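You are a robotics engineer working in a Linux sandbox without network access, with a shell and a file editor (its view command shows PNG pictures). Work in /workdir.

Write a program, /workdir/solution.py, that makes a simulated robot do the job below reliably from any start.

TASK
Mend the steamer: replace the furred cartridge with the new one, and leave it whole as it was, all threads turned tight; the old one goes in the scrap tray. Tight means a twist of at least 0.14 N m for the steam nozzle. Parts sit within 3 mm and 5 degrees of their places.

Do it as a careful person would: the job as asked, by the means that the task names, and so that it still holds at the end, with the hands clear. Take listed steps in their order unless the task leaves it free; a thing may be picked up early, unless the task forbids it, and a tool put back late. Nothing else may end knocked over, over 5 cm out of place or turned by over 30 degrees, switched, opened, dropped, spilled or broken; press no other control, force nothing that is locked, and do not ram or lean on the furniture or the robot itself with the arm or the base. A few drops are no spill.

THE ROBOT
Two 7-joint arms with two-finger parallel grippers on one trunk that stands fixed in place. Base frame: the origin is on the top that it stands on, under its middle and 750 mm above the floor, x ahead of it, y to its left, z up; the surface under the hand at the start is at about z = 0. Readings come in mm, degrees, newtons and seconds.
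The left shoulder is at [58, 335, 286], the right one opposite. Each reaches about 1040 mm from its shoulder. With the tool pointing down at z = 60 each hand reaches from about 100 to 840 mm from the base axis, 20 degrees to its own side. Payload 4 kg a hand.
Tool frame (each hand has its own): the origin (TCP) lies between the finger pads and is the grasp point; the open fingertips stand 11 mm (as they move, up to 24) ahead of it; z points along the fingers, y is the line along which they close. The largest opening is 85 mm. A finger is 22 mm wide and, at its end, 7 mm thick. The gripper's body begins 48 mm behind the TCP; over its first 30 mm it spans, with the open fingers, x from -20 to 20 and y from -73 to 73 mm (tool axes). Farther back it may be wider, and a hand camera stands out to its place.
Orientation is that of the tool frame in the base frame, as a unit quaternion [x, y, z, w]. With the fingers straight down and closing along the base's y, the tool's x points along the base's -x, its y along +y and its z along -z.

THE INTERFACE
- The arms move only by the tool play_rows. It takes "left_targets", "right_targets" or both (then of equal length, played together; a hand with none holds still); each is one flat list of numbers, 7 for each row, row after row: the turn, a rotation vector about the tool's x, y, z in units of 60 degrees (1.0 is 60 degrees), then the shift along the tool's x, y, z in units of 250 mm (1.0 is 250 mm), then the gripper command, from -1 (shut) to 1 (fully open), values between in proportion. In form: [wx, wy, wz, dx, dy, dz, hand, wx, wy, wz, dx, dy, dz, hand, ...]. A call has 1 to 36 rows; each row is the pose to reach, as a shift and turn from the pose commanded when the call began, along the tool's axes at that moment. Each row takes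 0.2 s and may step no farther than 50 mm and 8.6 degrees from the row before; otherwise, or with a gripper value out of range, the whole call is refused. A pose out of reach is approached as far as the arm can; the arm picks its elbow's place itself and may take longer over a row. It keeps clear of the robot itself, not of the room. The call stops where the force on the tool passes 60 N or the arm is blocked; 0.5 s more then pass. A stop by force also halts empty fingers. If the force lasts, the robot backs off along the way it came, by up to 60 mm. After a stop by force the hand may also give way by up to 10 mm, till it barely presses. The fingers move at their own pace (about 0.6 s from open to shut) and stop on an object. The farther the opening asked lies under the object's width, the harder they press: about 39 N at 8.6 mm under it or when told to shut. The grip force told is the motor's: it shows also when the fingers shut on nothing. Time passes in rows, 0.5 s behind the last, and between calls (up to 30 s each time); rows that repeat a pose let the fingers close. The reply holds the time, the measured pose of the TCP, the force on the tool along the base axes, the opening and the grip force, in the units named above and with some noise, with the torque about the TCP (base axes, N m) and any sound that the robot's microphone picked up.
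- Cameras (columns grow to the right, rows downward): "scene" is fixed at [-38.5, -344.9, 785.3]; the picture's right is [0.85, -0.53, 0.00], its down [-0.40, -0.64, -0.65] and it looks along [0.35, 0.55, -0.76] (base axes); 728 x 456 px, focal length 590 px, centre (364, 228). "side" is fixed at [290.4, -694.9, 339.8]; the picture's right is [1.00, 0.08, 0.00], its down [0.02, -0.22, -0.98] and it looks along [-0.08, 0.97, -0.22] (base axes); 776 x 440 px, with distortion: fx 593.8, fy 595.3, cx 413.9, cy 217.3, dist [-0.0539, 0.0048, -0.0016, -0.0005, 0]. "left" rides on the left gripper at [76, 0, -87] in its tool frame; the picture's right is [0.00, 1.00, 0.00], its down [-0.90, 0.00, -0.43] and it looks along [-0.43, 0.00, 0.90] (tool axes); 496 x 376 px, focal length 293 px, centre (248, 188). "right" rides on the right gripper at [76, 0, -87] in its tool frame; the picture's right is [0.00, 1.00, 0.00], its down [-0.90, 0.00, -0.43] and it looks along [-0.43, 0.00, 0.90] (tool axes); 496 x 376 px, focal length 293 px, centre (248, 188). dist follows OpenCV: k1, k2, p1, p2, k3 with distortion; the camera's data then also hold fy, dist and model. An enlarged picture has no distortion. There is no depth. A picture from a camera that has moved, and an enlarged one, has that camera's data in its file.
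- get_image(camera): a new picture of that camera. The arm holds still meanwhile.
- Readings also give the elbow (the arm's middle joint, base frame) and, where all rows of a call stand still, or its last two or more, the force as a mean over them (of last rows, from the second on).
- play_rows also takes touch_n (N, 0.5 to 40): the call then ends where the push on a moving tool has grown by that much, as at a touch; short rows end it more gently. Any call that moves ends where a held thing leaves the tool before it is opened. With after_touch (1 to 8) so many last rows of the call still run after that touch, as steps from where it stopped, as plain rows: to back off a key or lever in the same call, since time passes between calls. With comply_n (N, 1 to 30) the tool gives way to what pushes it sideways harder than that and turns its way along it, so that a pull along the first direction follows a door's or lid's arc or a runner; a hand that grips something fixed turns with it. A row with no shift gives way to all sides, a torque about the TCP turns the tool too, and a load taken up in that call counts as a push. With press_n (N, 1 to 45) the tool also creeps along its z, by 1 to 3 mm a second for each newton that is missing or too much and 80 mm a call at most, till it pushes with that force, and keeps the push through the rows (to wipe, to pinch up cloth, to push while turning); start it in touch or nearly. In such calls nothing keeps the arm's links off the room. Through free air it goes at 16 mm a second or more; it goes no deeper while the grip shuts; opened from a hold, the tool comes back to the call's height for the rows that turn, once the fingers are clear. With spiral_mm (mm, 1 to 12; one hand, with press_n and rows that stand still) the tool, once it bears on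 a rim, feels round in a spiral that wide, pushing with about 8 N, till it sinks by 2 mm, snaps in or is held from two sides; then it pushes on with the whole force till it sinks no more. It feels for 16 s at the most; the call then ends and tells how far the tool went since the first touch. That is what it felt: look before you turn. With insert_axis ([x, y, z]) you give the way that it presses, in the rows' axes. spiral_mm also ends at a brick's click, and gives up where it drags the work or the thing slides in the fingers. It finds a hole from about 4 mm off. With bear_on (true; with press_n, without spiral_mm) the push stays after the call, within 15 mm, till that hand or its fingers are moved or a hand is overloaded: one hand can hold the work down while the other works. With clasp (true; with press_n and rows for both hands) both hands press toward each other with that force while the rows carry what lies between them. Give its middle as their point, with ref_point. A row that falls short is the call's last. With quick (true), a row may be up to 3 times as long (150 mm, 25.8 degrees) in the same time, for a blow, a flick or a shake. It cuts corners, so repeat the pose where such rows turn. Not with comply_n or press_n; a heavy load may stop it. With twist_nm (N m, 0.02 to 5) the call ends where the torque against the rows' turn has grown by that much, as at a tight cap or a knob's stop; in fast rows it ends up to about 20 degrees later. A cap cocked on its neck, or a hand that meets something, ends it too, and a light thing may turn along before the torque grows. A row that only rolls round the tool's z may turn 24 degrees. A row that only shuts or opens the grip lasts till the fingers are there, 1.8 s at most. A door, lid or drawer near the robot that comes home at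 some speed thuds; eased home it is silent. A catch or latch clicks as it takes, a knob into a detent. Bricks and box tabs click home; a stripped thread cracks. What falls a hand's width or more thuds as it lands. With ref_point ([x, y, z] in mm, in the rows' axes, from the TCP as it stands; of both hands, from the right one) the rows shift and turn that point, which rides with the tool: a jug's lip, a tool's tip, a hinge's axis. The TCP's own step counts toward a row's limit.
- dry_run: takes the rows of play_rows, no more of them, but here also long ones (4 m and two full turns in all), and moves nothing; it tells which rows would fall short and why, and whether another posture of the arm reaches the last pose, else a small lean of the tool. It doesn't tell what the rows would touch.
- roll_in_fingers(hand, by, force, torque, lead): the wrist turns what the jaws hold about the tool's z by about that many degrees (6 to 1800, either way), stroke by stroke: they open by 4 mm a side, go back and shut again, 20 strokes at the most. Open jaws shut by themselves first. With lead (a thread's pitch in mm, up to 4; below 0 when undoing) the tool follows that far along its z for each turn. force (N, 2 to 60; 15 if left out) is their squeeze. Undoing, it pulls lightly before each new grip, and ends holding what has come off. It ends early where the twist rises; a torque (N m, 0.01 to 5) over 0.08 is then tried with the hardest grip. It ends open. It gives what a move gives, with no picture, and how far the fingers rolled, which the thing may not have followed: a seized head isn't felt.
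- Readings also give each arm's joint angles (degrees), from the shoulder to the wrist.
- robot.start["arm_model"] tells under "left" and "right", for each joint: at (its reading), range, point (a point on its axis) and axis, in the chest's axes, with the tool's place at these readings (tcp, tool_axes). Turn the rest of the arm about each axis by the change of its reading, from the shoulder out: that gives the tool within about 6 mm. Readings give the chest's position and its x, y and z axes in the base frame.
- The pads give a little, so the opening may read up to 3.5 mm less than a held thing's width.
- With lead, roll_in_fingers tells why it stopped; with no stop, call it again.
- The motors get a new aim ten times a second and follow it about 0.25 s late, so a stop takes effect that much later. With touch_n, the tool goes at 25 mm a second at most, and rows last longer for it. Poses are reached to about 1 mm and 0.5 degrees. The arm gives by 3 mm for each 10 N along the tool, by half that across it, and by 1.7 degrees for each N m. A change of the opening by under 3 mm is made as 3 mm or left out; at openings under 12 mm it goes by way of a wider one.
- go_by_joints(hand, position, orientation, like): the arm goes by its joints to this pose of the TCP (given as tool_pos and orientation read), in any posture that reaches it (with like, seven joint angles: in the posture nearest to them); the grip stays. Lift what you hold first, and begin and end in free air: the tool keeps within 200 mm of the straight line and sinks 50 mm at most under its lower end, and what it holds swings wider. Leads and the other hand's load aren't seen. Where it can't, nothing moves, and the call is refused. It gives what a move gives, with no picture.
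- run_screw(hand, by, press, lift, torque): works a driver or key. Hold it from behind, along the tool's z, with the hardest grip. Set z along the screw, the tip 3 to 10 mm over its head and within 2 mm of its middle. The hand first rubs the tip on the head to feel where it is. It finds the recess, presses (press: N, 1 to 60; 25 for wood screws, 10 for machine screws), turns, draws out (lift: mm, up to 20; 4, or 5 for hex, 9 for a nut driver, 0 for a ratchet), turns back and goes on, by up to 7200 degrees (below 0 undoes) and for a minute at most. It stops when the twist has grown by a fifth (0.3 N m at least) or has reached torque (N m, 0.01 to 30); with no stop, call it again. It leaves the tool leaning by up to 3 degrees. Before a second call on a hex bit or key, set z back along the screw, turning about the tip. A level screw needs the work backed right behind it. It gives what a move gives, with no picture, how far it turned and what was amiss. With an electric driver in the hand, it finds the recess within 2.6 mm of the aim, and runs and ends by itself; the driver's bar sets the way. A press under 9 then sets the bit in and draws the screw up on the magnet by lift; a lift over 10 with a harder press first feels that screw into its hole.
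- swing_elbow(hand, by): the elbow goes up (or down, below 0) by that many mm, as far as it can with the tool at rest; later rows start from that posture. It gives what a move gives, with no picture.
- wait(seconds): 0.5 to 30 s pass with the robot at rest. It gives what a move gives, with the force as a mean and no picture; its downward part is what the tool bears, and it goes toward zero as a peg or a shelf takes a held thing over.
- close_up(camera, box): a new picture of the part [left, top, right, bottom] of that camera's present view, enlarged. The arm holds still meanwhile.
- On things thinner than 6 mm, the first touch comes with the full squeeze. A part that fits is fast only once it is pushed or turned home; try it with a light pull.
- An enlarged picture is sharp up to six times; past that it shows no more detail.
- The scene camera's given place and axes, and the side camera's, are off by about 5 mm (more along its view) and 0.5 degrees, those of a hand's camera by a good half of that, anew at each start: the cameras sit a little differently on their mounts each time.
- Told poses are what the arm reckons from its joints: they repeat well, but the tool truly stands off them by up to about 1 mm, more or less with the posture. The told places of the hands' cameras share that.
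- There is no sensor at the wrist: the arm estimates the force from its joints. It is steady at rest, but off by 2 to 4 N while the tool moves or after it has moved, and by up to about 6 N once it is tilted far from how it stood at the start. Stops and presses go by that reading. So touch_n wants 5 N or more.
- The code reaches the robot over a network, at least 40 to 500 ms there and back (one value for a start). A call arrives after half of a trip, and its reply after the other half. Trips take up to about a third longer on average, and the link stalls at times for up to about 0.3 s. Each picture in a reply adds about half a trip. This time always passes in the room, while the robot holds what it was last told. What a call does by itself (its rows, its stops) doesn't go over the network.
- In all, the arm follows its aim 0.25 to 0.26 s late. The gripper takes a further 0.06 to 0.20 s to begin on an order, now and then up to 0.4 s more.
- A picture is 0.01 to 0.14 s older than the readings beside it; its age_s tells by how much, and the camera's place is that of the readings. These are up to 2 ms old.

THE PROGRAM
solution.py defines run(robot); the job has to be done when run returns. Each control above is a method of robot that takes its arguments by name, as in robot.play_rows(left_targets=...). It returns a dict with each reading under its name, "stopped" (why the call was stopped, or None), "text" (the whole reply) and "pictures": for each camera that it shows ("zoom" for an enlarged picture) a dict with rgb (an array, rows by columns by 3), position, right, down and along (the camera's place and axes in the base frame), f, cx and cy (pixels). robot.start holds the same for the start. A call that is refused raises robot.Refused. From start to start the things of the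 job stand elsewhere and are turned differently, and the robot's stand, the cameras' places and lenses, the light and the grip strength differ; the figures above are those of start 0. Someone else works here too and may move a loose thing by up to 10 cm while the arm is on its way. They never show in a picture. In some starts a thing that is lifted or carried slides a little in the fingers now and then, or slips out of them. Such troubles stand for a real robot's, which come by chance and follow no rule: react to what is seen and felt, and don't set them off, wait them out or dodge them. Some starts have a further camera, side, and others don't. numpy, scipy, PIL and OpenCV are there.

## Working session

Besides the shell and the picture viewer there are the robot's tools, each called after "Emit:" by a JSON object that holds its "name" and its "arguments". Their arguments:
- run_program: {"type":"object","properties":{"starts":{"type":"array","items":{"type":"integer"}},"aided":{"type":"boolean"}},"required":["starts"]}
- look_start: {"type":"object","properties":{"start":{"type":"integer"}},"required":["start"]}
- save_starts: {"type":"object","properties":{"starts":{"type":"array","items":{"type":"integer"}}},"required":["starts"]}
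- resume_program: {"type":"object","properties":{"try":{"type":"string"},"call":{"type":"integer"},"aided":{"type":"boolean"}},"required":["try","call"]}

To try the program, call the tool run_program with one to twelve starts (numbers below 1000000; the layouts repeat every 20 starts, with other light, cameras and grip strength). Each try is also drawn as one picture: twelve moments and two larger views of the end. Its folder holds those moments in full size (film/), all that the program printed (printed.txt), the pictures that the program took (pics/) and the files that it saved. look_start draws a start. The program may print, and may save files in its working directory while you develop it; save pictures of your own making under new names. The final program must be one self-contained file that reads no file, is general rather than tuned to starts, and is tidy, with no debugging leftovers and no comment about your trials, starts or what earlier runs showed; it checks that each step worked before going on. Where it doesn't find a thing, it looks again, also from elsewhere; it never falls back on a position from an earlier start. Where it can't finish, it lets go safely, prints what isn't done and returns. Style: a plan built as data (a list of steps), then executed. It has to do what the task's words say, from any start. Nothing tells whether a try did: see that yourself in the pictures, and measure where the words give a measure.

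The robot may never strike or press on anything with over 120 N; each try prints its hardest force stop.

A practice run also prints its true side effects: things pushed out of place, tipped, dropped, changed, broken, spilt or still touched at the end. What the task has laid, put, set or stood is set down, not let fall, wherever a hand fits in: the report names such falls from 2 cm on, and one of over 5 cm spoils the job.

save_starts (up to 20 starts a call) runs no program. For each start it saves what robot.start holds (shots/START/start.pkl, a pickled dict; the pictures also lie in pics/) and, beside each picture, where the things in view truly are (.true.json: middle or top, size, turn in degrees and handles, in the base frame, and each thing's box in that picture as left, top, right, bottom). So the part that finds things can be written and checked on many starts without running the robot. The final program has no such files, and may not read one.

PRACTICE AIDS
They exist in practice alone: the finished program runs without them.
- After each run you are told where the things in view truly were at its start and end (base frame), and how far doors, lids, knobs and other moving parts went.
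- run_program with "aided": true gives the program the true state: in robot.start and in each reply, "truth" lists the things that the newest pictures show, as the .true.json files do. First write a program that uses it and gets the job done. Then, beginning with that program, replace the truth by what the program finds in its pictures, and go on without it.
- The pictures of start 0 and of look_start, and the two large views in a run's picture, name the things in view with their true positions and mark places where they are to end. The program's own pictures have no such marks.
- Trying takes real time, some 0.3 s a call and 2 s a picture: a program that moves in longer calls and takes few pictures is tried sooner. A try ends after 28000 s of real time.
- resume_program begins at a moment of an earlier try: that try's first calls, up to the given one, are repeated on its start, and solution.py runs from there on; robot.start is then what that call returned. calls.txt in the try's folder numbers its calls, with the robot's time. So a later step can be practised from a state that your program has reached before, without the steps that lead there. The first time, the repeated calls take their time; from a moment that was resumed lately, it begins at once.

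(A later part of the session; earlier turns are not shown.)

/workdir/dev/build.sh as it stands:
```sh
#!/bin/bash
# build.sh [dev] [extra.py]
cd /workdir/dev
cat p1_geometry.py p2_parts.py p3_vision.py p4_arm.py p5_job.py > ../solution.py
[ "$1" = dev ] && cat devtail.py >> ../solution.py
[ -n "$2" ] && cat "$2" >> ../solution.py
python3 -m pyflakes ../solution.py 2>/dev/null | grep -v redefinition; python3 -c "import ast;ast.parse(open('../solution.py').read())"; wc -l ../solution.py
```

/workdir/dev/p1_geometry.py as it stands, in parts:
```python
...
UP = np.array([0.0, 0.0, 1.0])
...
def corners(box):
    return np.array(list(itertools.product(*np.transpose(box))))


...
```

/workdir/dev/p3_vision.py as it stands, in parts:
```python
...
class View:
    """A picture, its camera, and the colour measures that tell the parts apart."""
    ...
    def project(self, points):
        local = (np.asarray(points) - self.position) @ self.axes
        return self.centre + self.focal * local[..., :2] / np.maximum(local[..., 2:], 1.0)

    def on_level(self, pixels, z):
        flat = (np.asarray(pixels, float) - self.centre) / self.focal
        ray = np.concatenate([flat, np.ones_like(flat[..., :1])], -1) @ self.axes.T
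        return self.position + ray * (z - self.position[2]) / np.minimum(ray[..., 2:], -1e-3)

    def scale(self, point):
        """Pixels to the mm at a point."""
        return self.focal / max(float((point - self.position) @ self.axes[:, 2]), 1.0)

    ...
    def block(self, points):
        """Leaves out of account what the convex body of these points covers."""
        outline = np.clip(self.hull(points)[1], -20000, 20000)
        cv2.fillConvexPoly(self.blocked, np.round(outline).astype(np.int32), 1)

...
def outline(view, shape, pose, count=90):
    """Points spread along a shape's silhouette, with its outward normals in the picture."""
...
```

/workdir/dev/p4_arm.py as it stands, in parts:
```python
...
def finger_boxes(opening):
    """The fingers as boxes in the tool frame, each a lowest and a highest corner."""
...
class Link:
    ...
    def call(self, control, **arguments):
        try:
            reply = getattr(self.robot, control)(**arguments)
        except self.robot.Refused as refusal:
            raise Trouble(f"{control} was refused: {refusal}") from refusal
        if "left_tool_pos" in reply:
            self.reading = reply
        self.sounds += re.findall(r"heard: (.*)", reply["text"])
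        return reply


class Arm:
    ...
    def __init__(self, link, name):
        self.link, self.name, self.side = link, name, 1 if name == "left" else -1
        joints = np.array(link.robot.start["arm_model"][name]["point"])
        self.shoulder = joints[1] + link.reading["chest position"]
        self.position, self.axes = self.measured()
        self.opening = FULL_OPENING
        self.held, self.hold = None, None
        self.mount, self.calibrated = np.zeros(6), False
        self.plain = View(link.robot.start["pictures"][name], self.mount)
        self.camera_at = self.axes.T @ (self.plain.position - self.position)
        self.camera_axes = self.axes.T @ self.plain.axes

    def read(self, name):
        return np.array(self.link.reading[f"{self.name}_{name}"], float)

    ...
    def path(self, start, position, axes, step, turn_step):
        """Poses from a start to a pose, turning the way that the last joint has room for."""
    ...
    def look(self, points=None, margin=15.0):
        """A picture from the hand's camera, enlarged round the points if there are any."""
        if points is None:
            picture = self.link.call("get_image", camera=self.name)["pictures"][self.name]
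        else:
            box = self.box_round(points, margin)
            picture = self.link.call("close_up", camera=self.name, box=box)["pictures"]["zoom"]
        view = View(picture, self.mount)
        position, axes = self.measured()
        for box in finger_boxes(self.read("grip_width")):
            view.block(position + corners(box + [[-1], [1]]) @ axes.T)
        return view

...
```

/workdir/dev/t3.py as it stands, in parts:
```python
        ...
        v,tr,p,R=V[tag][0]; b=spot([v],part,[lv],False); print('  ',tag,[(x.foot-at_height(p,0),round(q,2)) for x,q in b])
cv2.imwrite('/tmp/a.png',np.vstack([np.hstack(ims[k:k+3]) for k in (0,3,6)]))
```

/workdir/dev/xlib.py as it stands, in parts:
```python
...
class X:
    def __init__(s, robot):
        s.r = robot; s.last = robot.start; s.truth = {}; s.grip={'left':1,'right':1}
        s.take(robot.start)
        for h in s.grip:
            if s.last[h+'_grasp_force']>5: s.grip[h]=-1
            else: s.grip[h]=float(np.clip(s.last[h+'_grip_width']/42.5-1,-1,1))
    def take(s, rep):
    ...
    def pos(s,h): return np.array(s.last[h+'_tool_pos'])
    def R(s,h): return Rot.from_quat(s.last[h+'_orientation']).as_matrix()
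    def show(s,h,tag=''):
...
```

Emit:
{"name": "run_program", "arguments": {"starts": [0], "aided": true}}

```text
start 0: the program ran to its end; ended at 524 s after 506 calls; force stops 0; side effects: none; picture: runs/014_start0/film.png
truly, at the start (base frame, mm): cap steamer middle [276.0, -85.0, 36.0], turned -104.0 degrees; new cartridge middle [242.0, 186.0, 43.0], turned -163.0 degrees; steam dome middle [276.0, -85.0, 105.0], turned -104.0 degrees; scrap tray top [364.0, 285.0, 4.0], turned -85.0 degrees; cap steamer leaflet middle [553.0, 40.0, 133.0], turned -94.0 degrees; scrap tray middle [364.0, 285.0, 15.0], turned -85.0 degrees; box lid middle [263.0, 508.0, 100.0], turned -88.0 degrees; baseball cap middle [294.0, 505.0, 74.0], its own corners [[165.0, 584.0, 38.0], [165.0, 441.0, 27.0], [373.0, 430.0, 60.0], [370.0, 566.0, 82.0]], 71% lying open; cartridge board middle [204.0, 167.0, 12.0], turned -118.0 degrees; storage box middle [263.0, 508.0, 50.0], turned -88.0 degrees
truly, at the end (base frame, mm): cap steamer middle [276.0, -85.0, 36.0], turned -104.0 degrees; new cartridge middle [242.0, 186.0, 43.0], turned -163.0 degrees; steam nozzle middle [276.0, -85.0, 86.0], turned -104.0 degrees; steam dome middle [332.0, -173.0, 95.0], turned -127.0 degrees; scrap tray top [364.0, 285.0, 4.0], turned -85.0 degrees; box lid middle [263.0, 508.0, 100.0], turned -88.0 degrees; lid of the empty box middle [495.0, -665.0, 100.0], turned -92.0 degrees; baseball cap middle [294.0, 505.0, 74.0], its own corners [[165.0, 584.0, 38.0], [165.0, 441.0, 27.0], [373.0, 430.0, 60.0], [370.0, 566.0, 82.0]], 71% lying open; storage box middle [263.0, 508.0, 50.0], turned -88.0 degrees; lint roller roll middle [222.0, -607.0, 26.0], turned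 to 0.0 degrees (shut 0.0, open 360.0); baseball cap middle [272.0, 514.0, 49.0], its own corners [[123.0, 580.0, 15.0], [133.0, 430.0, 13.0], [343.0, 438.0, 15.0], [400.0, 607.0, 62.0]], 68% lying open; lint roller middle [215.0, -658.0, 26.0], turned 82.0 degrees; baseball cap middle [269.0, 514.0, 46.0], its own corners [[133.0, 586.0, 6.0], [139.0, 432.0, 6.0], [347.0, 453.0, 14.0], [348.0, 589.0, 16.0]], 70% lying open; empty storage box middle [495.0, -665.0, 50.0], turned -92.0 degrees; sponge middle [390.0, -485.0, 16.0]; cap brush middle [209.0, -428.0, 16.0], turned -62.0 degrees
truly, parts that move: lint roller roll turns from 0 (shut) to 360 (open) degrees: 0 at the start, 0 to 0 on the way, 0 at the end
set the dome aside: the dome has slipped out of the fingers
set the dome aside: the dome is nowhere to be seen
set the dome aside: the dome does not stay where it was seen
set the dome aside: the dome does not stay where it was seen
set the dome aside: the dome does not stay where it was seen
Not done: set the dome aside; unscrew the nozzle; set the nozzle aside; put the old cartridge in the scrap tray; push the new cartridge home; screw the nozzle on tight; press the dome on; take the hands away
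```

```bash
cd /workdir && grep -v "^  dry" runs/014_start0/log.txt | head -110 | cut -c1-280
```

```text
===== look over the table
#2 act>survey>rest>move l t=1.1 p=[518.5 258.  330.6] e=[-0.3  0.2  0.6] y=0 l=[-0.11 -0.11] F=[ 1.3 -3.3  0.5] Tz=0.08 w=85.1 q7=151  
#4 act>survey>rest>move l t=8.2 p=[329.5 620.1 381. ] e=[-0.5  0.1  1. ] y=-134 l=[-0.11 -0.05] F=[ 2.2 -1.6  0.1] Tz=0.17 w=85.1 q7=0  
#5 act>survey>move r t=10.2 p=[335.4  19.9 414.5] e=[ 0.4 -0.1 -0.5] y=-0 l=[-0.21 21.9 ] F=[-0.9  1.4  0.3] Tz=-0.17 w=85.1 q7=122  
#6 pic act>survey>look>look
#7 pic act>survey>part_in>sight>look>look
   SIGHT dome True [0.78, 0.78] [278.52 -84.69 105.  ] tilt=0.0 TRUE c=[276.0, -85.0, 105.0] tilt=0 yaw=-104.0
#8 pic act>survey>part_in>sight>look>look
   SIGHT new cartridge True [0.98, 0.79] [243.6  189.49  33.45] tilt=0.0 TRUE c=[242.0, 186.0, 43.0] tilt=0 yaw=-163.0
#9 act>survey>move r t=13.4 p=[312.5 173.5 366.5] e=[  2.5 -26.5   6.5] y=0 l=[ 0.09 20.15] F=[-1.5  1.3  1.5] Tz=-0.1 w=85.1 q7=112  ['right hand out of reach, approached as far as the arm can: row 7 (row 7: joint 6 at its end (1 is at the shoulder); short by 28.0 mm and 0.0 deg
#10 pic act>survey>look>look
#11 act>survey>move r t=16.8 p=[ 338.7 -170.   379.2] e=[-1.3  0.  -0.8] y=-15 l=[ 5.53 19.01] F=[0.  1.5 0.9] Tz=-0.16 w=85.1 q7=140  
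#12 pic act>survey>look>look
===== measure the steamer
#13 act>calibrate>grip r t=18.0 p=[ 338.7 -170.3  379.1] e=[-1.3 -0.3 -0.9] y=-15 l=[ 5.24 19.29] F=[-0.5  1.9  0.7] Tz=-0.13 w=85.1 q7=140  
#14 act>calibrate>measure_steamer>travel>move r t=22.1 p=[277.9 -84.3 197.9] e=[-0.62  0.39 -0.41] y=-131 l=[-0.06 -0.15] F=[-1.6  1.2  0.8] Tz=-0.11 w=85.1 q7=-4  
#15 act>calibrate>measure_steamer>travel>feel>move r t=22.9 p=[278.  -84.4 195.7] e=[-0.52  0.29 -0.3 ] y=-131 l=[-0.06 -0.15] F=[-1.1  1.4  1.2] Tz=0.09 w=85.1 q7=-4 {'touch_n': 10.0} 
#16 pic act>calibrate>measure_steamer>sight>look>look
   SIGHT dome True [0.71, 0.71] [275.22 -86.29 105.  ] tilt=0.0 TRUE c=[276.0, -85.0, 105.0] tilt=0 yaw=-104.0
#17 act>calibrate>move r t=26.2 p=[275.  -86.1 245.8] e=[-0.22  0.19 -0.2 ] y=141 l=[0.15 0.07] F=[-1.2  1.4  0.3] Tz=-0.06 w=85.1 q7=-88  
#18 pic act>calibrate>look
#19 act>calibrate>move r t=27.8 p=[274.4 -85.6 175.4] e=[-0.82  0.69 -0.6 ] y=141 l=[0.18 0.18] F=[-0.9 -0.3  0.1] Tz=-0.02 w=85.1 q7=-90  
#20 pic act>calibrate>look
#22 act>calibrate>move r t=33.9 p=[275.1 -86.1 175.7] e=[-0.12  0.19 -0.3 ] y=-43 l=[0.04 0.11] F=[-1.9  1.1  1. ] Tz=0.15 w=85.1 q7=74  
#23 pic act>calibrate>look
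#24 act>calibrate>move r t=35.6 p=[ 303.9 -113.7  246.1] e=[-0.71 -0.28  0.1 ] y=-43 l=[ 0.21 -0.08] F=[-1.2  0.9 -0.1] Tz=0.04 w=85.1 q7=88  
#25 pic act>calibrate>look
   MOUNT [ 0.12 -1.69 -0.46  0.07 -0.06 -0.02] [276.52 -84.7  147.25] 0.029693717064624408 [1.0, 0.97, 1.0, 1.0] TRUE c=[276.0, -85.0, 36.0] tilt=0 yaw=-104.0
===== set the dome aside
#27 act>set_aside>pick_up>grasp>line_up>travel>move r t=39.1 p=[276.1 -84.3 231.3] e=[-0.42  0.4  -0.7 ] y=-131 l=[0.16 0.2 ] F=[-1.1  0.4  0.3] Tz=-0.03 w=49.3 q7=-6  
#28 pic act>set_aside>pick_up>grasp>line_up>sight>look>look
   SIGHT dome True [0.72, 0.72] [276.67 -84.68 105.  ] tilt=0.0 TRUE c=[276.0, -85.0, 105.0] tilt=0 yaw=-104.0
#29 act>set_aside>pick_up>grasp>move r t=40.2 p=[276.2 -84.3 231.5] e=[-0.47  0.38 -0.5 ] y=-131 l=[0.16 0.2 ] F=[-1.1  0.6  0.3] Tz=-0.05 w=49.3 q7=-5  
#30 act>set_aside>pick_up>grasp>feel>move r t=43.8 p=[276.2 -83.7 161.7] e=[-0.47  0.98 -0.3 ] y=-131 l=[0.01 0.26] F=[-0.5  1.   0.1] Tz=-0.05 w=49.3 q7=-11 {'touch_n': 10.0} 
#31 pic act>set_aside>pick_up>grasp>sight>look>look
   SIGHT dome True [0.75, 0.75] [276.33 -84.88 105.  ] tilt=0.0 TRUE c=[276.0, -85.0, 105.0] tilt=0 yaw=-104.0
#32 act>set_aside>pick_up>grasp>move r t=45.0 p=[276.5 -85.6 161.3] e=[-0.29  0.26 -0.7 ] y=-131 l=[0.16 0.2 ] F=[-0.5  1.3  0. ] Tz=0.1 w=49.3 q7=-10  
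#33 act>set_aside>pick_up>grasp>shut_on>grip r t=46.8 p=[276.3 -85.4 161.5] e=[-0.49  0.46 -0.5 ] y=-131 l=[0.1  0.05] F=[-1.4  2.5  0.5] Tz=0.02 w=26.0 q7=-11  
#34 act>set_aside>pick_up>move r t=49.5 p=[276.8 -84.9 182. ] e=[0.01 0.96 0.  ] y=-131 l=[0.16 0.2 ] F=[-0.9  1.3 -2.3] Tz=-0.15 w=26.0 q7=-9  ['heard: pop']
#35 act>set_aside>pick_up>move r t=51.9 p=[276.1 -85.8 216.6] e=[-0.69  0.06 -0.4 ] y=-131 l=[0.16 0.2 ] F=[-1.4  1.  -1.9] Tz=0.08 w=26.0 q7=-6  
#36 act>set_aside>pick_up>move r t=53.1 p=[276.3 -85.3 234.4] e=[-0.49  0.56 -0.27] y=-131 l=[0.16 0.2 ] F=[-1.7  2.  -1.9] Tz=-0.1 w=26.0 q7=-5  
#37 pic act>set_aside>stand>measure_hold>look
   HOLD dome [0.65, 0.73, 0.45] [  0.32  -0.12 109.5 ] [ 0. -0. -1.] -> [  2.13   0.67 109.47] [-0.02 -0.01 -1.  ] [276.94 -84.46 177.91] tilt=1.2 TRUE c=[276.0, -85.0, 178.0] tilt=0 yaw=-104.0
#39 act>set_aside>stand>travel>move r t=54.8 p=[276.2 -85.5 235.8] e=[-0.59  0.36 -0.56] y=-131 l=[0.16 0.2 ] F=[-1.5  1.2 -1.9] Tz=0.03 w=26.0 q7=-5  
#40 act>set_aside>stand>travel>move r t=56.9 p=[ 361.4 -206.9  235.3] e=[-38.74  53.4   -1.06] y=-156 l=[0.26 0.99] F=[-0.4  1.6  0.5] Tz=0.1 w=0.0 q7=-1  ['stopped in row 7 (right hand): the held thing left the tool; the commanded pose is now the measured one']
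!!!!! TROUBLE the dome has slipped out of the fingers
===== draw back
#41 act>recover>grip r t=58.2 p=[ 361.5 -206.9  235.3] e=[0.1 0.  0. ] y=-156 l=[0.17 0.86] F=[-0.5  1.8  0.4] Tz=0.1 w=56.3 q7=-1  
#42 act>recover>move r t=59.9 p=[ 362.4 -206.9  285.4] e=[0.14 0.23 0.11] y=-156 l=[0.2  0.74] F=[-0.6  0.7 -0.6] Tz=-0.03 w=56.3 q7=0  
#43 act>recover>rest>move l t=60.8 p=[329.9 619.6 381.1] e=[-0.1 -0.4  1.1] y=-134 l=[-0.04  0.11] F=[ 2.2 -2.1  0.2] Tz=0.15 w=85.1 q7=1  
#44 act>recover>rest>move l t=61.7 p=[329.9 619.6 381.1] e=[-0.1 -0.4  1.1] y=-134 l=[-0.04  0.11] F=[ 2.1 -1.9  0.2] Tz=0.16 w=85.1 q7=1  
===== set the dome aside
#45 pic act>set_aside>pick_up>grasp>line_up>find>search>look>look
#46 pic act>set_aside>pick_up>grasp>line_up>find>search>part_in>sight>look>look
   SIGHT dome False [0.25, 0.26, 0.39] TRUE c=[332.0, -173.0, 95.0] tilt=39 yaw=-127.0
#47 pic act>set_aside>pick_up>grasp>line_up>find>search>part_in>sight>look>look
   SIGHT dome False [0.29, 0.34, 0.34, 0.4, 0.25] TRUE c=[332.0, -173.0, 95.0] tilt=39 yaw=-127.0
#48 pic act>set_aside>pick_up>grasp>line_up>find>search>part_in>sight>look>look
   SIGHT dome False [0.12, 0.24, 0.0, 0.11, 0.27] TRUE c=[332.0, -173.0, 95.0] tilt=39 yaw=-127.0
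#49 pic act>set_aside>pick_up>grasp>line_up>find>search>part_in>sight>look>look
   SIGHT dome False [0.36, 0.34, 0.47, 0.34, 0.32] TRUE c=[332.0, -173.0, 95.0] tilt=39 yaw=-127.0
#51 act>set_aside>pick_up>grasp>line_up>find>search>move r t=70.3 p=[335.2  20.  414.9] e=[ 0.2  0.  -0.1] y=-0 l=[ 0.12 22.15] F=[-1.5  0.2  0.8] Tz=-0.03 w=56.3 q7=115  
#52 pic act>set_aside>pick_up>grasp>line_up>find>search>look>look
#53 pic act>set_aside>pick_up>grasp>line_up>find>search>part_in>sight>look>look
   SIGHT dome False [0.31, 0.35, 0.31] TRUE c=[332.0, -173.0, 95.0] tilt=39 yaw=-127.0
#54 pic act>set_aside>pick_up>grasp>line_up>find>search>part_in>sight>look>look
   SIGHT dome False [0.44, 0.44, 0.49] TRUE c=[332.0, -173.0, 95.0] tilt=39 yaw=-127.0
#55 pic act>set_aside>pick_up>grasp>line_up>find>search>part_in>sight>look>look
   SIGHT dome False [0.28, 0.32, 0.27] TRUE c=[332.0, -173.0, 95.0] tilt=39 yaw=-127.0
#56 pic act>set_aside>pick_up>grasp>line_up>find>search>part_in>sight>look>look
   SIGHT dome False [0.3] TRUE c=[332.0, -173.0, 95.0] tilt=39 yaw=-127.0
#57 act>set_aside>pick_up>grasp>line_up>find>search>move r t=74.8 p=[313.1 173.6 366.5] e=[  3.1 -26.4   6.5] y=-0 l=[ 0.14 20.28] F=[-1.8  1.4  2.6] Tz=-0.07 w=56.3 q7=112  ['right hand out of reach, approached as far as the arm can: row 7 (row 7: joint 6 at its end (1 is at the
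#58 pic act>set_aside>pick_up>grasp>line_up>find>search>look>look
#59 pic act>set_aside>pick_up>grasp>line_up>find>search>part_in>sight>look>look
   SIGHT dome False [0.37, 0.49, 0.46] TRUE c=[332.0, -173.0, 95.0] tilt=39 yaw=-127.0
#60 pic act>set_aside>pick_up>grasp>line_up>find>search>part_in>sight>look>look
   SIGHT dome False [0.26, 0.27, 0.21, 0.17, 0.3] TRUE c=[332.0, -173.0, 95.0] tilt=39 yaw=-127.0
#61 pic act>set_aside>pick_up>grasp>line_up>find>search>part_in>sight>look>look
   SIGHT dome False [0.23] TRUE c=[332.0, -173.0, 95.0] tilt=39 yaw=-127.0
#62 pic act>set_aside>pick_up>grasp>line_up>find>search>part_in>sight>look>look
   SIGHT dome False [0.23, 0.25, 0.23, 0.19, 0.28] TRUE c=[332.0, -173.0, 95.0] tilt=39 yaw=-127.0
#63 act>set_aside>pick_up>grasp>line_up>find>search>move r t=80.2 p=[ 339.6 -170.5  379.9] e=[-0.4 -0.5 -0.1] y=-15 l=[ 5.41 19.27] F=[-1.4  1.5  0.7] Tz=-0.04 w=56.3 q7=140  
#64 pic act>set_aside>pick_up>grasp>line_up>find>search>look>look
#65 pic act>set_aside>pick_up>grasp>line_up>find>search>part_in>sight>look>look
   SIGHT dome False [0.45, 0.44, 0.47, 0.28] TRUE c=[332.0, -173.0, 95.0] tilt=39 yaw=-127.0
#66 pic act>set_aside>pick_up>grasp>line_up>find>search>part_in>sight>look>look
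   SIGHT dome False [0.1] TRUE c=[332.0, -173.0, 95.0] tilt=39 yaw=-127.0
#67 pic act>set_aside>pick_up>grasp>line_up>find>search>part_in>sight>look>look
   SIGHT dome False [0.27, 0.22, 0.42, 0.28, 0.33] TRUE c=[332.0, -173.0, 95.0] tilt=39 yaw=-127.0
#68 pic act>set_aside>pick_up>grasp>line_up>find>search>part_in>sight>look>look
   SIGHT dome False [0.45, 0.45, 0.43] TRUE c=[332.0, -173.0, 95.0] tilt=39 yaw=-127.0
#70 act>set_aside>pick_up>grasp>line_up>find>search>move r t=89.0 p=[249.8 100.  339.8] e=[-0.2  0.  -0.2] y=180 l=[  0.23 -10.21] F=[-1.4  1.4 -0.9] Tz=0.01 w=56.3 q7=-78  
#71 pic act>set_aside>pick_up>grasp>line_up>find>search>look>look
#72 pic act>set_aside>pick_up>grasp>line_up>find>search>part_in>sight>look>look
   SIGHT dome False [0.52, 0.52, 0.54] TRUE c=[332.0, -173.0, 95.0] tilt=39 yaw=-127.0
#73 pic act>set_aside>pick_up>grasp>line_up>find>search>part_in>sight>look>look
   SIGHT dome False [0.1, 0.38, 0.29] TRUE c=[332.0, -173.0, 95.0] tilt=39 yaw=-127.0
#74 pic act>set_aside>pick_up>grasp>line_up>find>search>part_in>sight>look>look
   SIGHT dome True [0.16, 0.69, 0.7, 0.16] [212.27 160.17  55.  ] tilt=15.9 TRUE c=[332.0, -173.0, 95.0] tilt=39 yaw=-127.0
#76 act>set_aside>pick_up>grasp>line_up>travel>move r t=94.3 p=[245.7 151.1 177.5] e=[0.18 0.96 0.34] y=-105 l=[ 4.88 14.85] F=[-1.   0.6  0.5] Tz=-0.05 w=49.3 q7=3  
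#77 pic act>set_aside>pick_up>grasp>line_up>sight>look>look
   SIGHT dome False [0.11, 0.4] TRUE c=[332.0, -173.0, 95.0] tilt=39 yaw=-127.0
#78 pic act>set_aside>pick_up>grasp>line_up>find>search>look>look
#79 pic act>set_aside>pick_up>grasp>line_up>find>search>part_in>sight>look>look
   SIGHT dome False [0.24, 0.27, 0.39] TRUE c=[332.0, -173.0, 95.0] tilt=39 yaw=-127.0
#80 pic act>set_aside>pick_up>grasp>line_up>find>search>part_in>sight>look>look
   SIGHT dome False [0.2, 0.16, 0.31, 0.17] TRUE c=[332.0, -173.0, 95.0] tilt=39 yaw=-127.0
#81 pic act>set_aside>pick_up>grasp>line_up>find>search>part_in>sight>look>look
   SIGHT dome False [0.0] TRUE c=[332.0, -173.0, 95.0] tilt=39 yaw=-127.0
#82 pic act>set_aside>pick_up>grasp>line_up>find>search>part_in>sight>look>look
```

View /workdir/runs/014_start0/film.png

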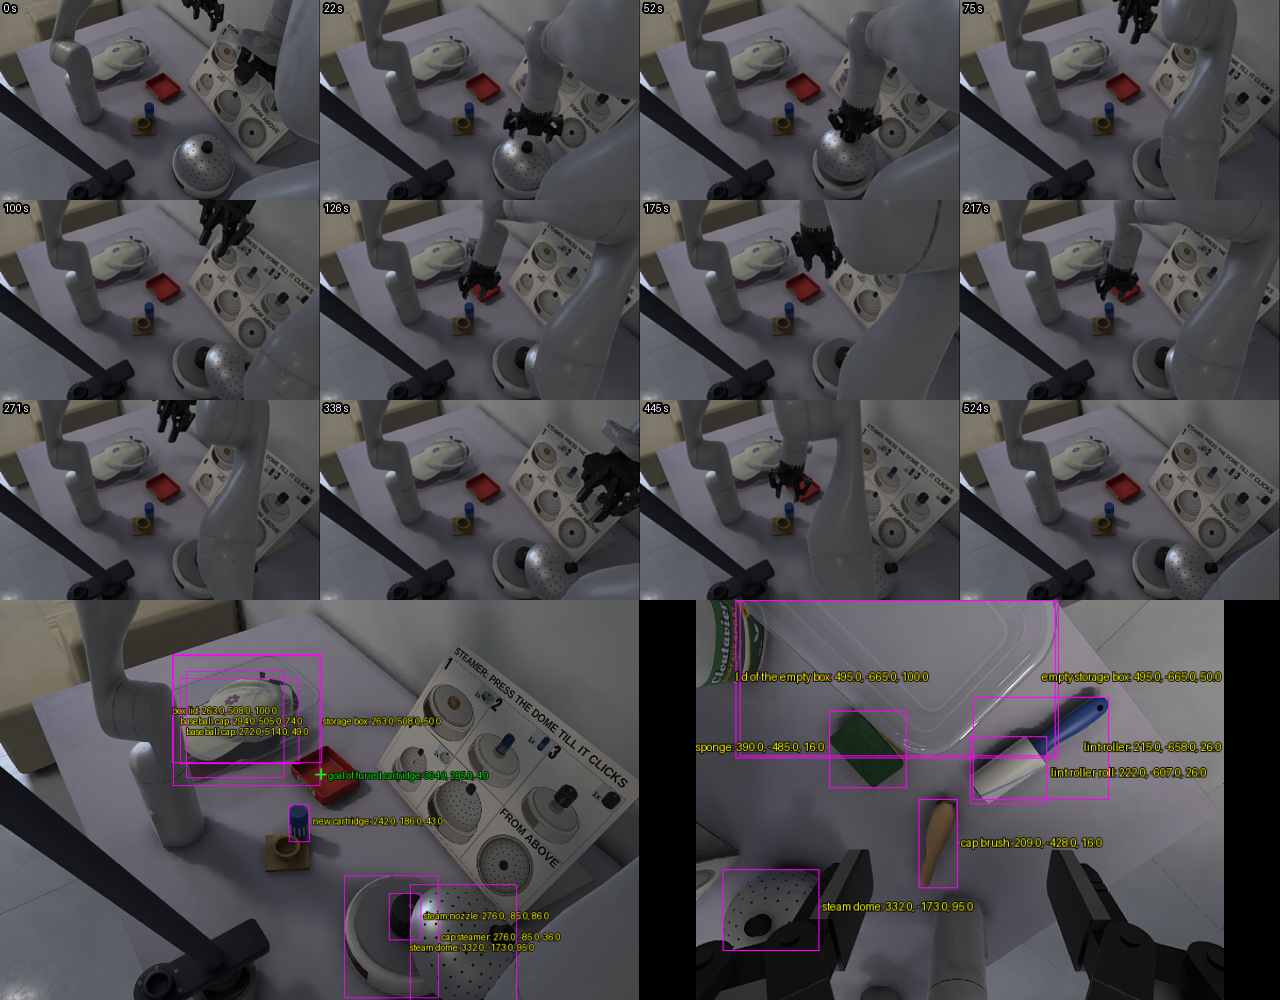

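```bash
cd /workdir/dev
cat > off.py <<'E'
"""offline helpers"""
import pickle,glob,time,sys,os
_d=os.path.dirname(os.path.abspath(__file__))
exec(''.join(open(_d+'/'+f).read() for f in ('p1_geometry.py','p2_parts.py','p3_vision.py','p4_arm.py','p5_job.py')))
np.set_printoptions(precision=2,suppress=True,linewidth=200)
def load(run):
    """list of dicts for each picture of a run"""
    d=glob.glob(f'{_d}/../runs/{run}*')[0]
    start,rec=pickle.load(open(d+'/rec.pkl','rb'))
    import re as _re
    log=open(d+'/log.txt').read()
    mounts=[np.array(m.split(),float) for m in _re.findall(r'MOUNT \[([^\]]*)\]',log)]
    out=[];last=start;truth={};n=0
    for control,kw,r,where in rec:
        n+=1
        if 'left_tool_pos' in r: last=r
        for t in r.get('truth') or []:
            if 'centre' in t and 'size' in t: truth[t['name']]=t
        if control in('get_image','close_up'):
            h=kw['camera']; pic=r['pictures']['zoom' if control=='close_up' else h]
            mount=(mounts[0] if h=='right' else mounts[-1]) if mounts else np.zeros(6)
            out.append(dict(n=n,where=where,pic=pic,hand=h,p=np.array(last[h+'_tool_pos']),R=Rotation.from_quat(last[h+'_orientation']).as_matrix(),w=last[h+'_grip_width'],truth=dict(truth),mount=mount,zoom=control=='close_up'))
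    return out
def mk(e):
    v=View(e['pic'],e['mount'])
    for b in finger_boxes(e['w']): v.block(e['p']+corners(b+[[-1],[1]])@e['R'].T)
    return v
def draw(v,items=(),text='',pts=None):
    im=(255*(v.rgb/255)**0.6).astype(np.uint8)[:,:,::-1].copy()
    im[v.blocked>0,2]=np.minimum(im[v.blocked>0,2],215)+40
    for shapes,pose in items:
      for sh in shapes:
        if type(sh) is Shape:
          for p in v.project(outline(v,sh,pose,40)[0]): cv2.circle(im,tuple(np.round(np.clip(p,-1e4,1e4)*8).astype(int)),7,(0,255,0),-1,shift=3)
    if pts is not None:
        for p in pts: cv2.circle(im,tuple(np.round(p*8).astype(int)),10,(0,255,255),-1,shift=3)
    cv2.putText(im,str(text),(4,14),0,0.5,(0,255,255),1)
    return im
def sheet(ims,cols=3,f=1.0):
    ims=[cv2.resize(i,(int(496*f),int(376*f)),interpolation=cv2.INTER_AREA) for i in ims]
    while len(ims)%cols: ims.append(ims[0]*0)
    cv2.imwrite('/tmp/a.png',np.vstack([np.hstack(ims[k:k+cols]) for k in range(0,len(ims),cols)]))
E
cat > t4.py <<'E'
from off import *
E={e['n']:e for e in load('014')}
def dots(v,scale):
    d=v.measures['dark']*2; s=max(1.0,1.3*scale)
    r=cv2.GaussianBlur(d,(0,0),s*0.8)
    k=cv2.getStructuringElement(cv2.MORPH_ELLIPSE,(2*int(3.5*scale+1)+1,)*2)
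    top=r-cv2.morphologyEx(r,cv2.MORPH_OPEN,k)
    pk=(top>0.12)&(top==cv2.dilate(top,k))&(v.blocked==0)
    out=[]
    for y,x in zip(*np.nonzero(pk)):
        if 2<y<373 and 2<x<493:
            out.append([x+0.5*(r[y,x+1]-r[y,x-1])/max(2*r[y,x]-r[y,x+1]-r[y,x-1],1e-6),y+0.5*(r[y+1,x]-r[y-1,x])/max(2*r[y,x]-r[y+1,x]-r[y-1,x],1e-6)])
    return np.array(out)
C=np.array([276.5,-84.7,52.]); ims=[]; P=[]
for n in (7,16,28,31,45,46,52,53,65):
    v=mk(E[n]); D=dots(v,v.scale(C+50*UP)); ims.append(draw(v,[],n,D))
    if n<32: P.append((v,D))
sheet(ims)
def back(v,D,c,R):
    ray=v.on_level(D,-1000)-v.position; ray/=np.linalg.norm(ray,axis=1)[:,None]
    b=ray@(c-v.position); disc=b*b-((c-v.position)**2).sum()+R*R
    ok=disc>400
    return (v.position+ray[ok]*(b[ok]-np.sqrt(disc[ok]))[:,None])-c
best=[]
for R in np.arange(80,88,0.5):
  for h in np.arange(-4,7,1.):
    Q=[back(v,D,C+h*UP,R) for v,D in P]
    e=np.concatenate([np.minimum(cKDTree(Q[0]).query(q)[0],2) for q in Q[1:]]).mean()
    best.append((e,R,h))
print(sorted(best)[:6]); e,R,h=min(best)
Q=np.vstack([back(v,D,C+h*UP,R) for v,D in P])
print(np.sort(np.degrees(np.arccos(Q[:,2]/R))).round(1))
E
python3 t4.py
```

```text
Traceback (most recent call last):
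  File "/workdir/dev/t4.py", line 16, in <module>
    v=mk(E[n]); D=dots(v,v.scale(C+50*UP)); ims.append(draw(v,[],n,D))
         ~^^^
KeyError: 16
```

View /tmp/a.png

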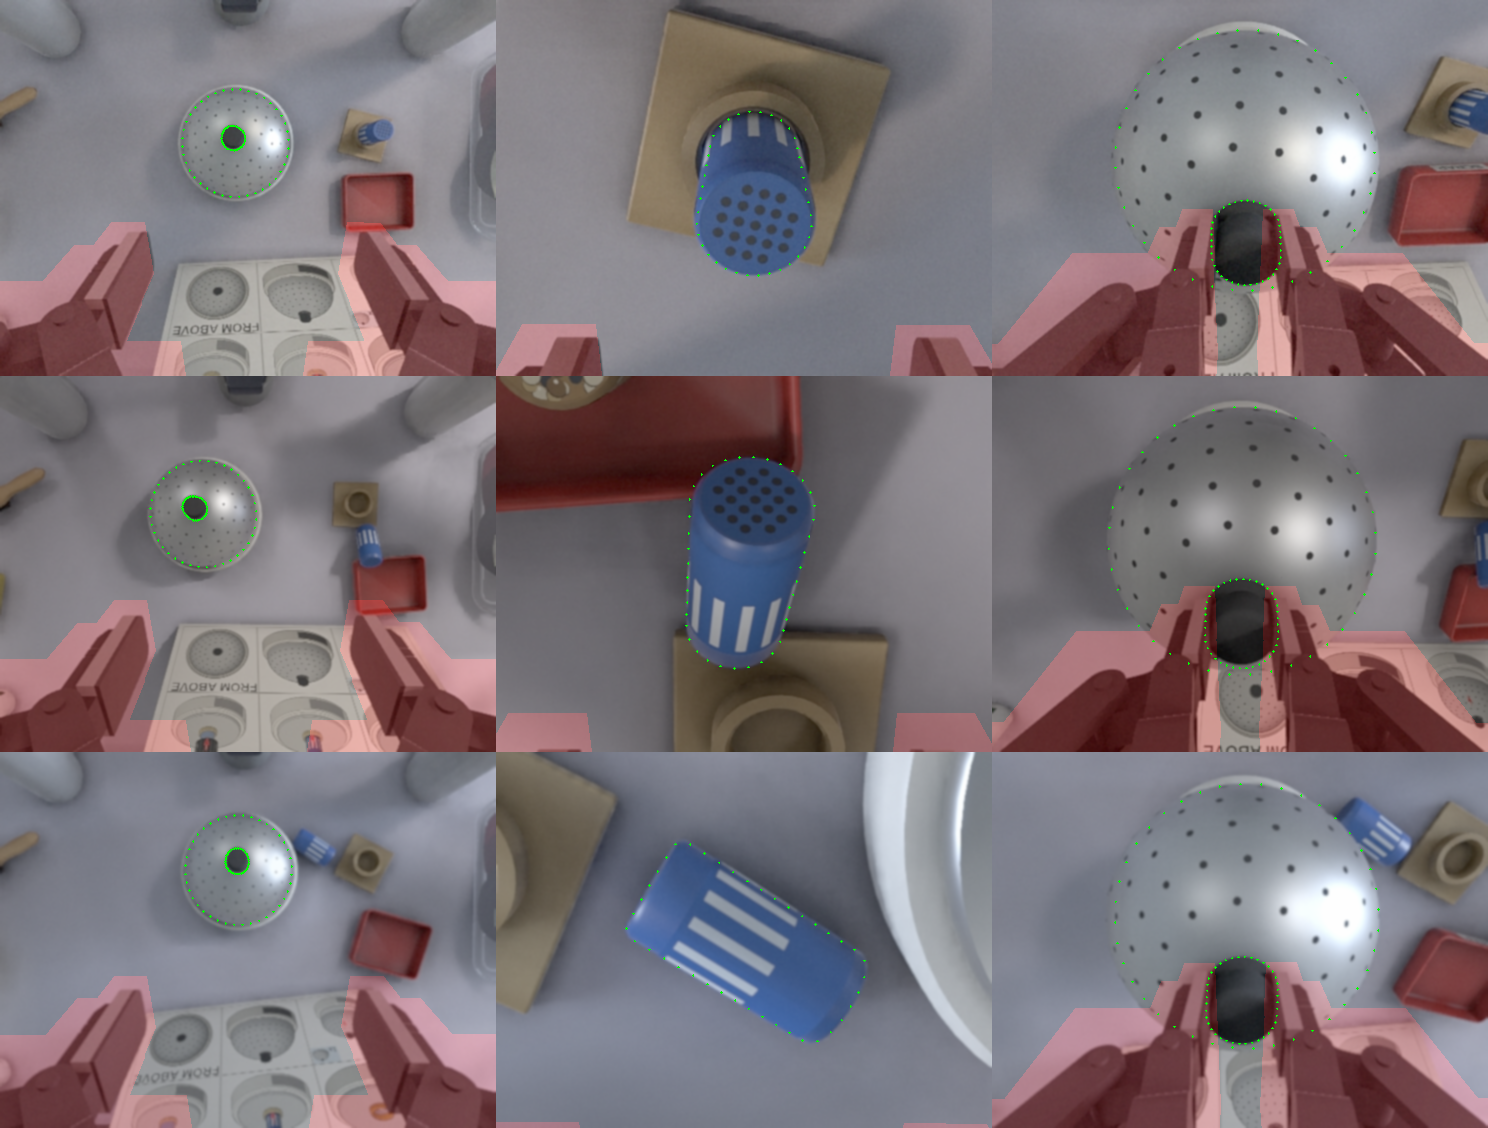

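```bash
cd /workdir/dev && sed -i 's/out=\[\];last=start;truth={};n=0/out=[];last=start;truth={};n=1/' off.py && python3 -c "
from off import *
print([e['n'] for e in load('014')][:14])" && python3 t4.py
```

```text
[6, 7, 8, 10, 12, 16, 18, 20, 23, 25, 28, 31, 37, 45]
[(np.float64(0.8878543972831406), np.float64(87.5), np.float64(0.0)), (np.float64(0.8980142323530431), np.float64(87.0), np.float64(0.0)), (np.float64(0.9099033146954683), np.float64(87.5), np.float64(-1.0)), (np.float64(0.9180249727369697), np.float64(86.5), np.float64(1.0)), (np.float64(0.9312107066350618), np.float64(87.0), np.float64(1.0)), (np.float64(0.9519828354560934), np.float64(86.0), np.float64(2.0))]
[ 8.3  8.7  8.9  8.9  8.9  9.   9.   9.   9.1  9.1  9.1  9.2  9.6 15.6 16.8 17.3 19.3 22.  25.6 25.6 25.7 25.7 25.8 25.8 25.8 25.9 26.  26.  26.  26.  26.  26.  26.  26.  26.1 26.1 26.1 26.1 26.1
 26.1 26.1 26.1 26.2 26.2 26.2 26.2 26.3 26.3 26.3 26.3 26.3 26.3 26.3 26.3 26.4 26.4 26.4 26.4 26.4 26.5 26.5 28.4 38.  38.  38.  38.  38.  38.  38.  38.1 38.1 38.2 38.2 38.2 38.2 38.3 38.3 38.3
 38.3 38.4 38.4 38.4 38.4 38.4 38.4 38.4 38.4 38.4 38.4 38.4 38.4 38.5 38.5 38.5 38.5 38.5 38.5 38.5 38.5 38.6 38.6 38.6 38.6 38.6 38.6 38.6 38.7 38.7 38.7 38.7 38.7 38.8 38.8 38.8 38.9 38.9 39.
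 39.  39.2 39.2 39.2 39.3 39.4 49.8 49.8 49.8 49.9 49.9 49.9 50.  50.  50.  50.1 50.1 50.1 50.2 50.3 50.3 50.3 50.3 50.3 50.4 50.4 50.5 50.5 50.5 50.5 50.5 50.5 50.5 50.6 50.6 50.6 50.7 50.7 50.7
 50.8 50.8 50.8 50.9 50.9 50.9 50.9 51.  51.  51.4 51.4 51.4 51.4 51.6 51.8 51.9 52.  52.3 52.6 53.  53.1 53.5 61.1 61.1 61.2 61.3 61.4 61.5 61.5 61.5 61.5 61.5 61.6 61.6 61.7 61.7 61.8 62.  62.
 62.1 62.1 62.1 62.2 62.2 62.3 62.3 62.3 62.3 62.4 62.5 62.6 62.6 62.7 62.7 62.8 62.9 63.  63.1 63.1 63.4 72.4]
```

View /tmp/a.png

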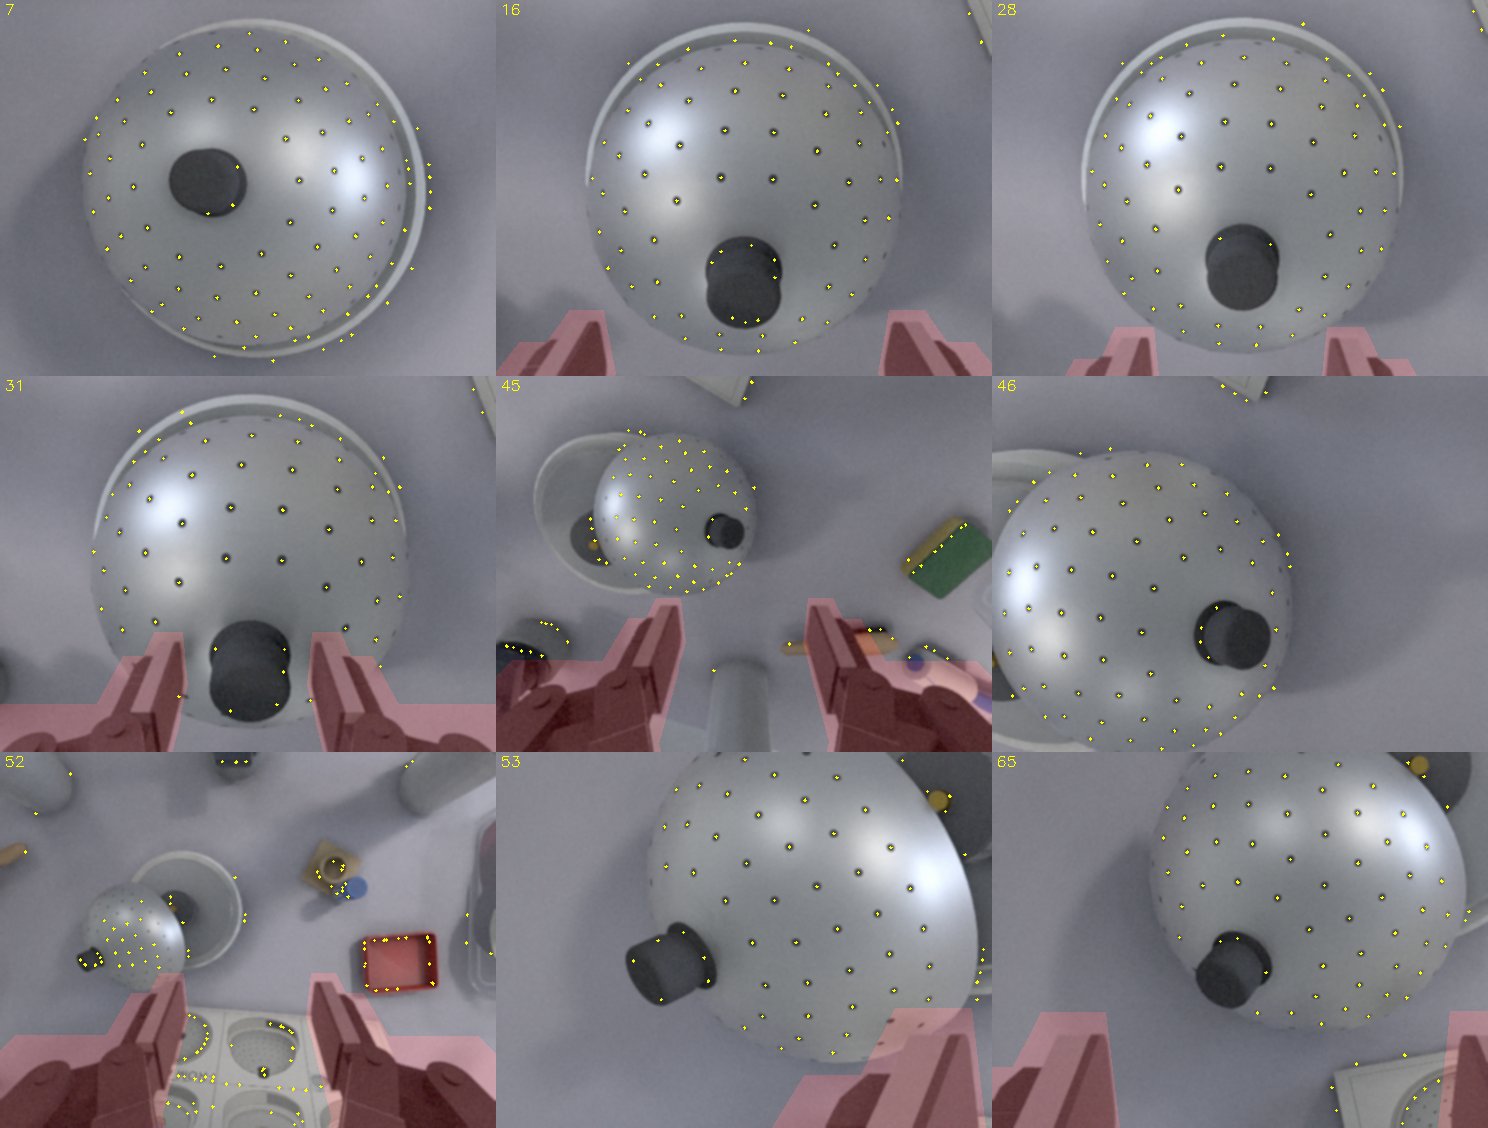

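```bash
cd /workdir/dev && cat > t5.py <<'E'
from off import *
E={e['n']:e for e in load('014')}
def dots(v,scale):
    dark = cv2.GaussianBlur(v.measures["dark"], (0, 0), max(0.3, 0.6*scale))
    size = int(round(3.6 * scale + 1))
    ring = np.zeros((2 * size + 1,) * 2, np.uint8)
    cv2.circle(ring, (size, size), size, 1)
    depth = dark - cv2.dilate(dark, ring)
    labels, count = ndimage.label(depth > 0.025)
    return np.reshape(ndimage.center_of_mass(depth-0.025, labels, range(1, count + 1)), (-1, 2))[:, ::-1]
C=np.array([276.5,-84.7,52.]); P=[]
for n in (7,16,28,31):
    v=mk(E[n]); D=dots(v,v.scale(C+50*UP)); P.append((v,D)); print(len(D))
for th in (26,38.4,50.4,62.2,74):
    r,h=87*np.sin(np.radians(th)),87*np.cos(np.radians(th))
    def res(x):
        return np.concatenate([np.linalg.norm((v.on_level(D,52+x[1])-C)[:,:2],axis=1)-x[0] for v,D in P])
    x=np.array([r,h])
    for lim in (4,2,1.2):
        m=np.abs(res(x))<lim
        x=least_squares(lambda x:res(x)[m],x).x
    v,D=P[0]; q=v.on_level(D,52+x[1])-C; k=np.abs(np.linalg.norm(q[:,:2],axis=1)-x[0])<1.5
    a=np.sort(np.degrees(np.arctan2(q[k,1],q[k,0])))
    print(th,x,m.sum(),res(x)[m].std().round(2),np.hypot(*x).round(1),'count',360/np.median(np.diff(a)))
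E
python3 t5.py
```

```text
74
62
64
60
26 [38.6  78.15] 42 0.22 87.2 count 12.014605680996507
38.4 [54.25 69.26] 66 0.25 88.0 count 18.007709544824667
50.4 [67.39 57.04] 69 0.36 88.3 count 21.947795494107538
62.2 [77.24 40.41] 56 0.56 87.2 count 25.600896108428397
74 [81.68 26.67] 22 0.76 85.9 count 12.285505910797795
```

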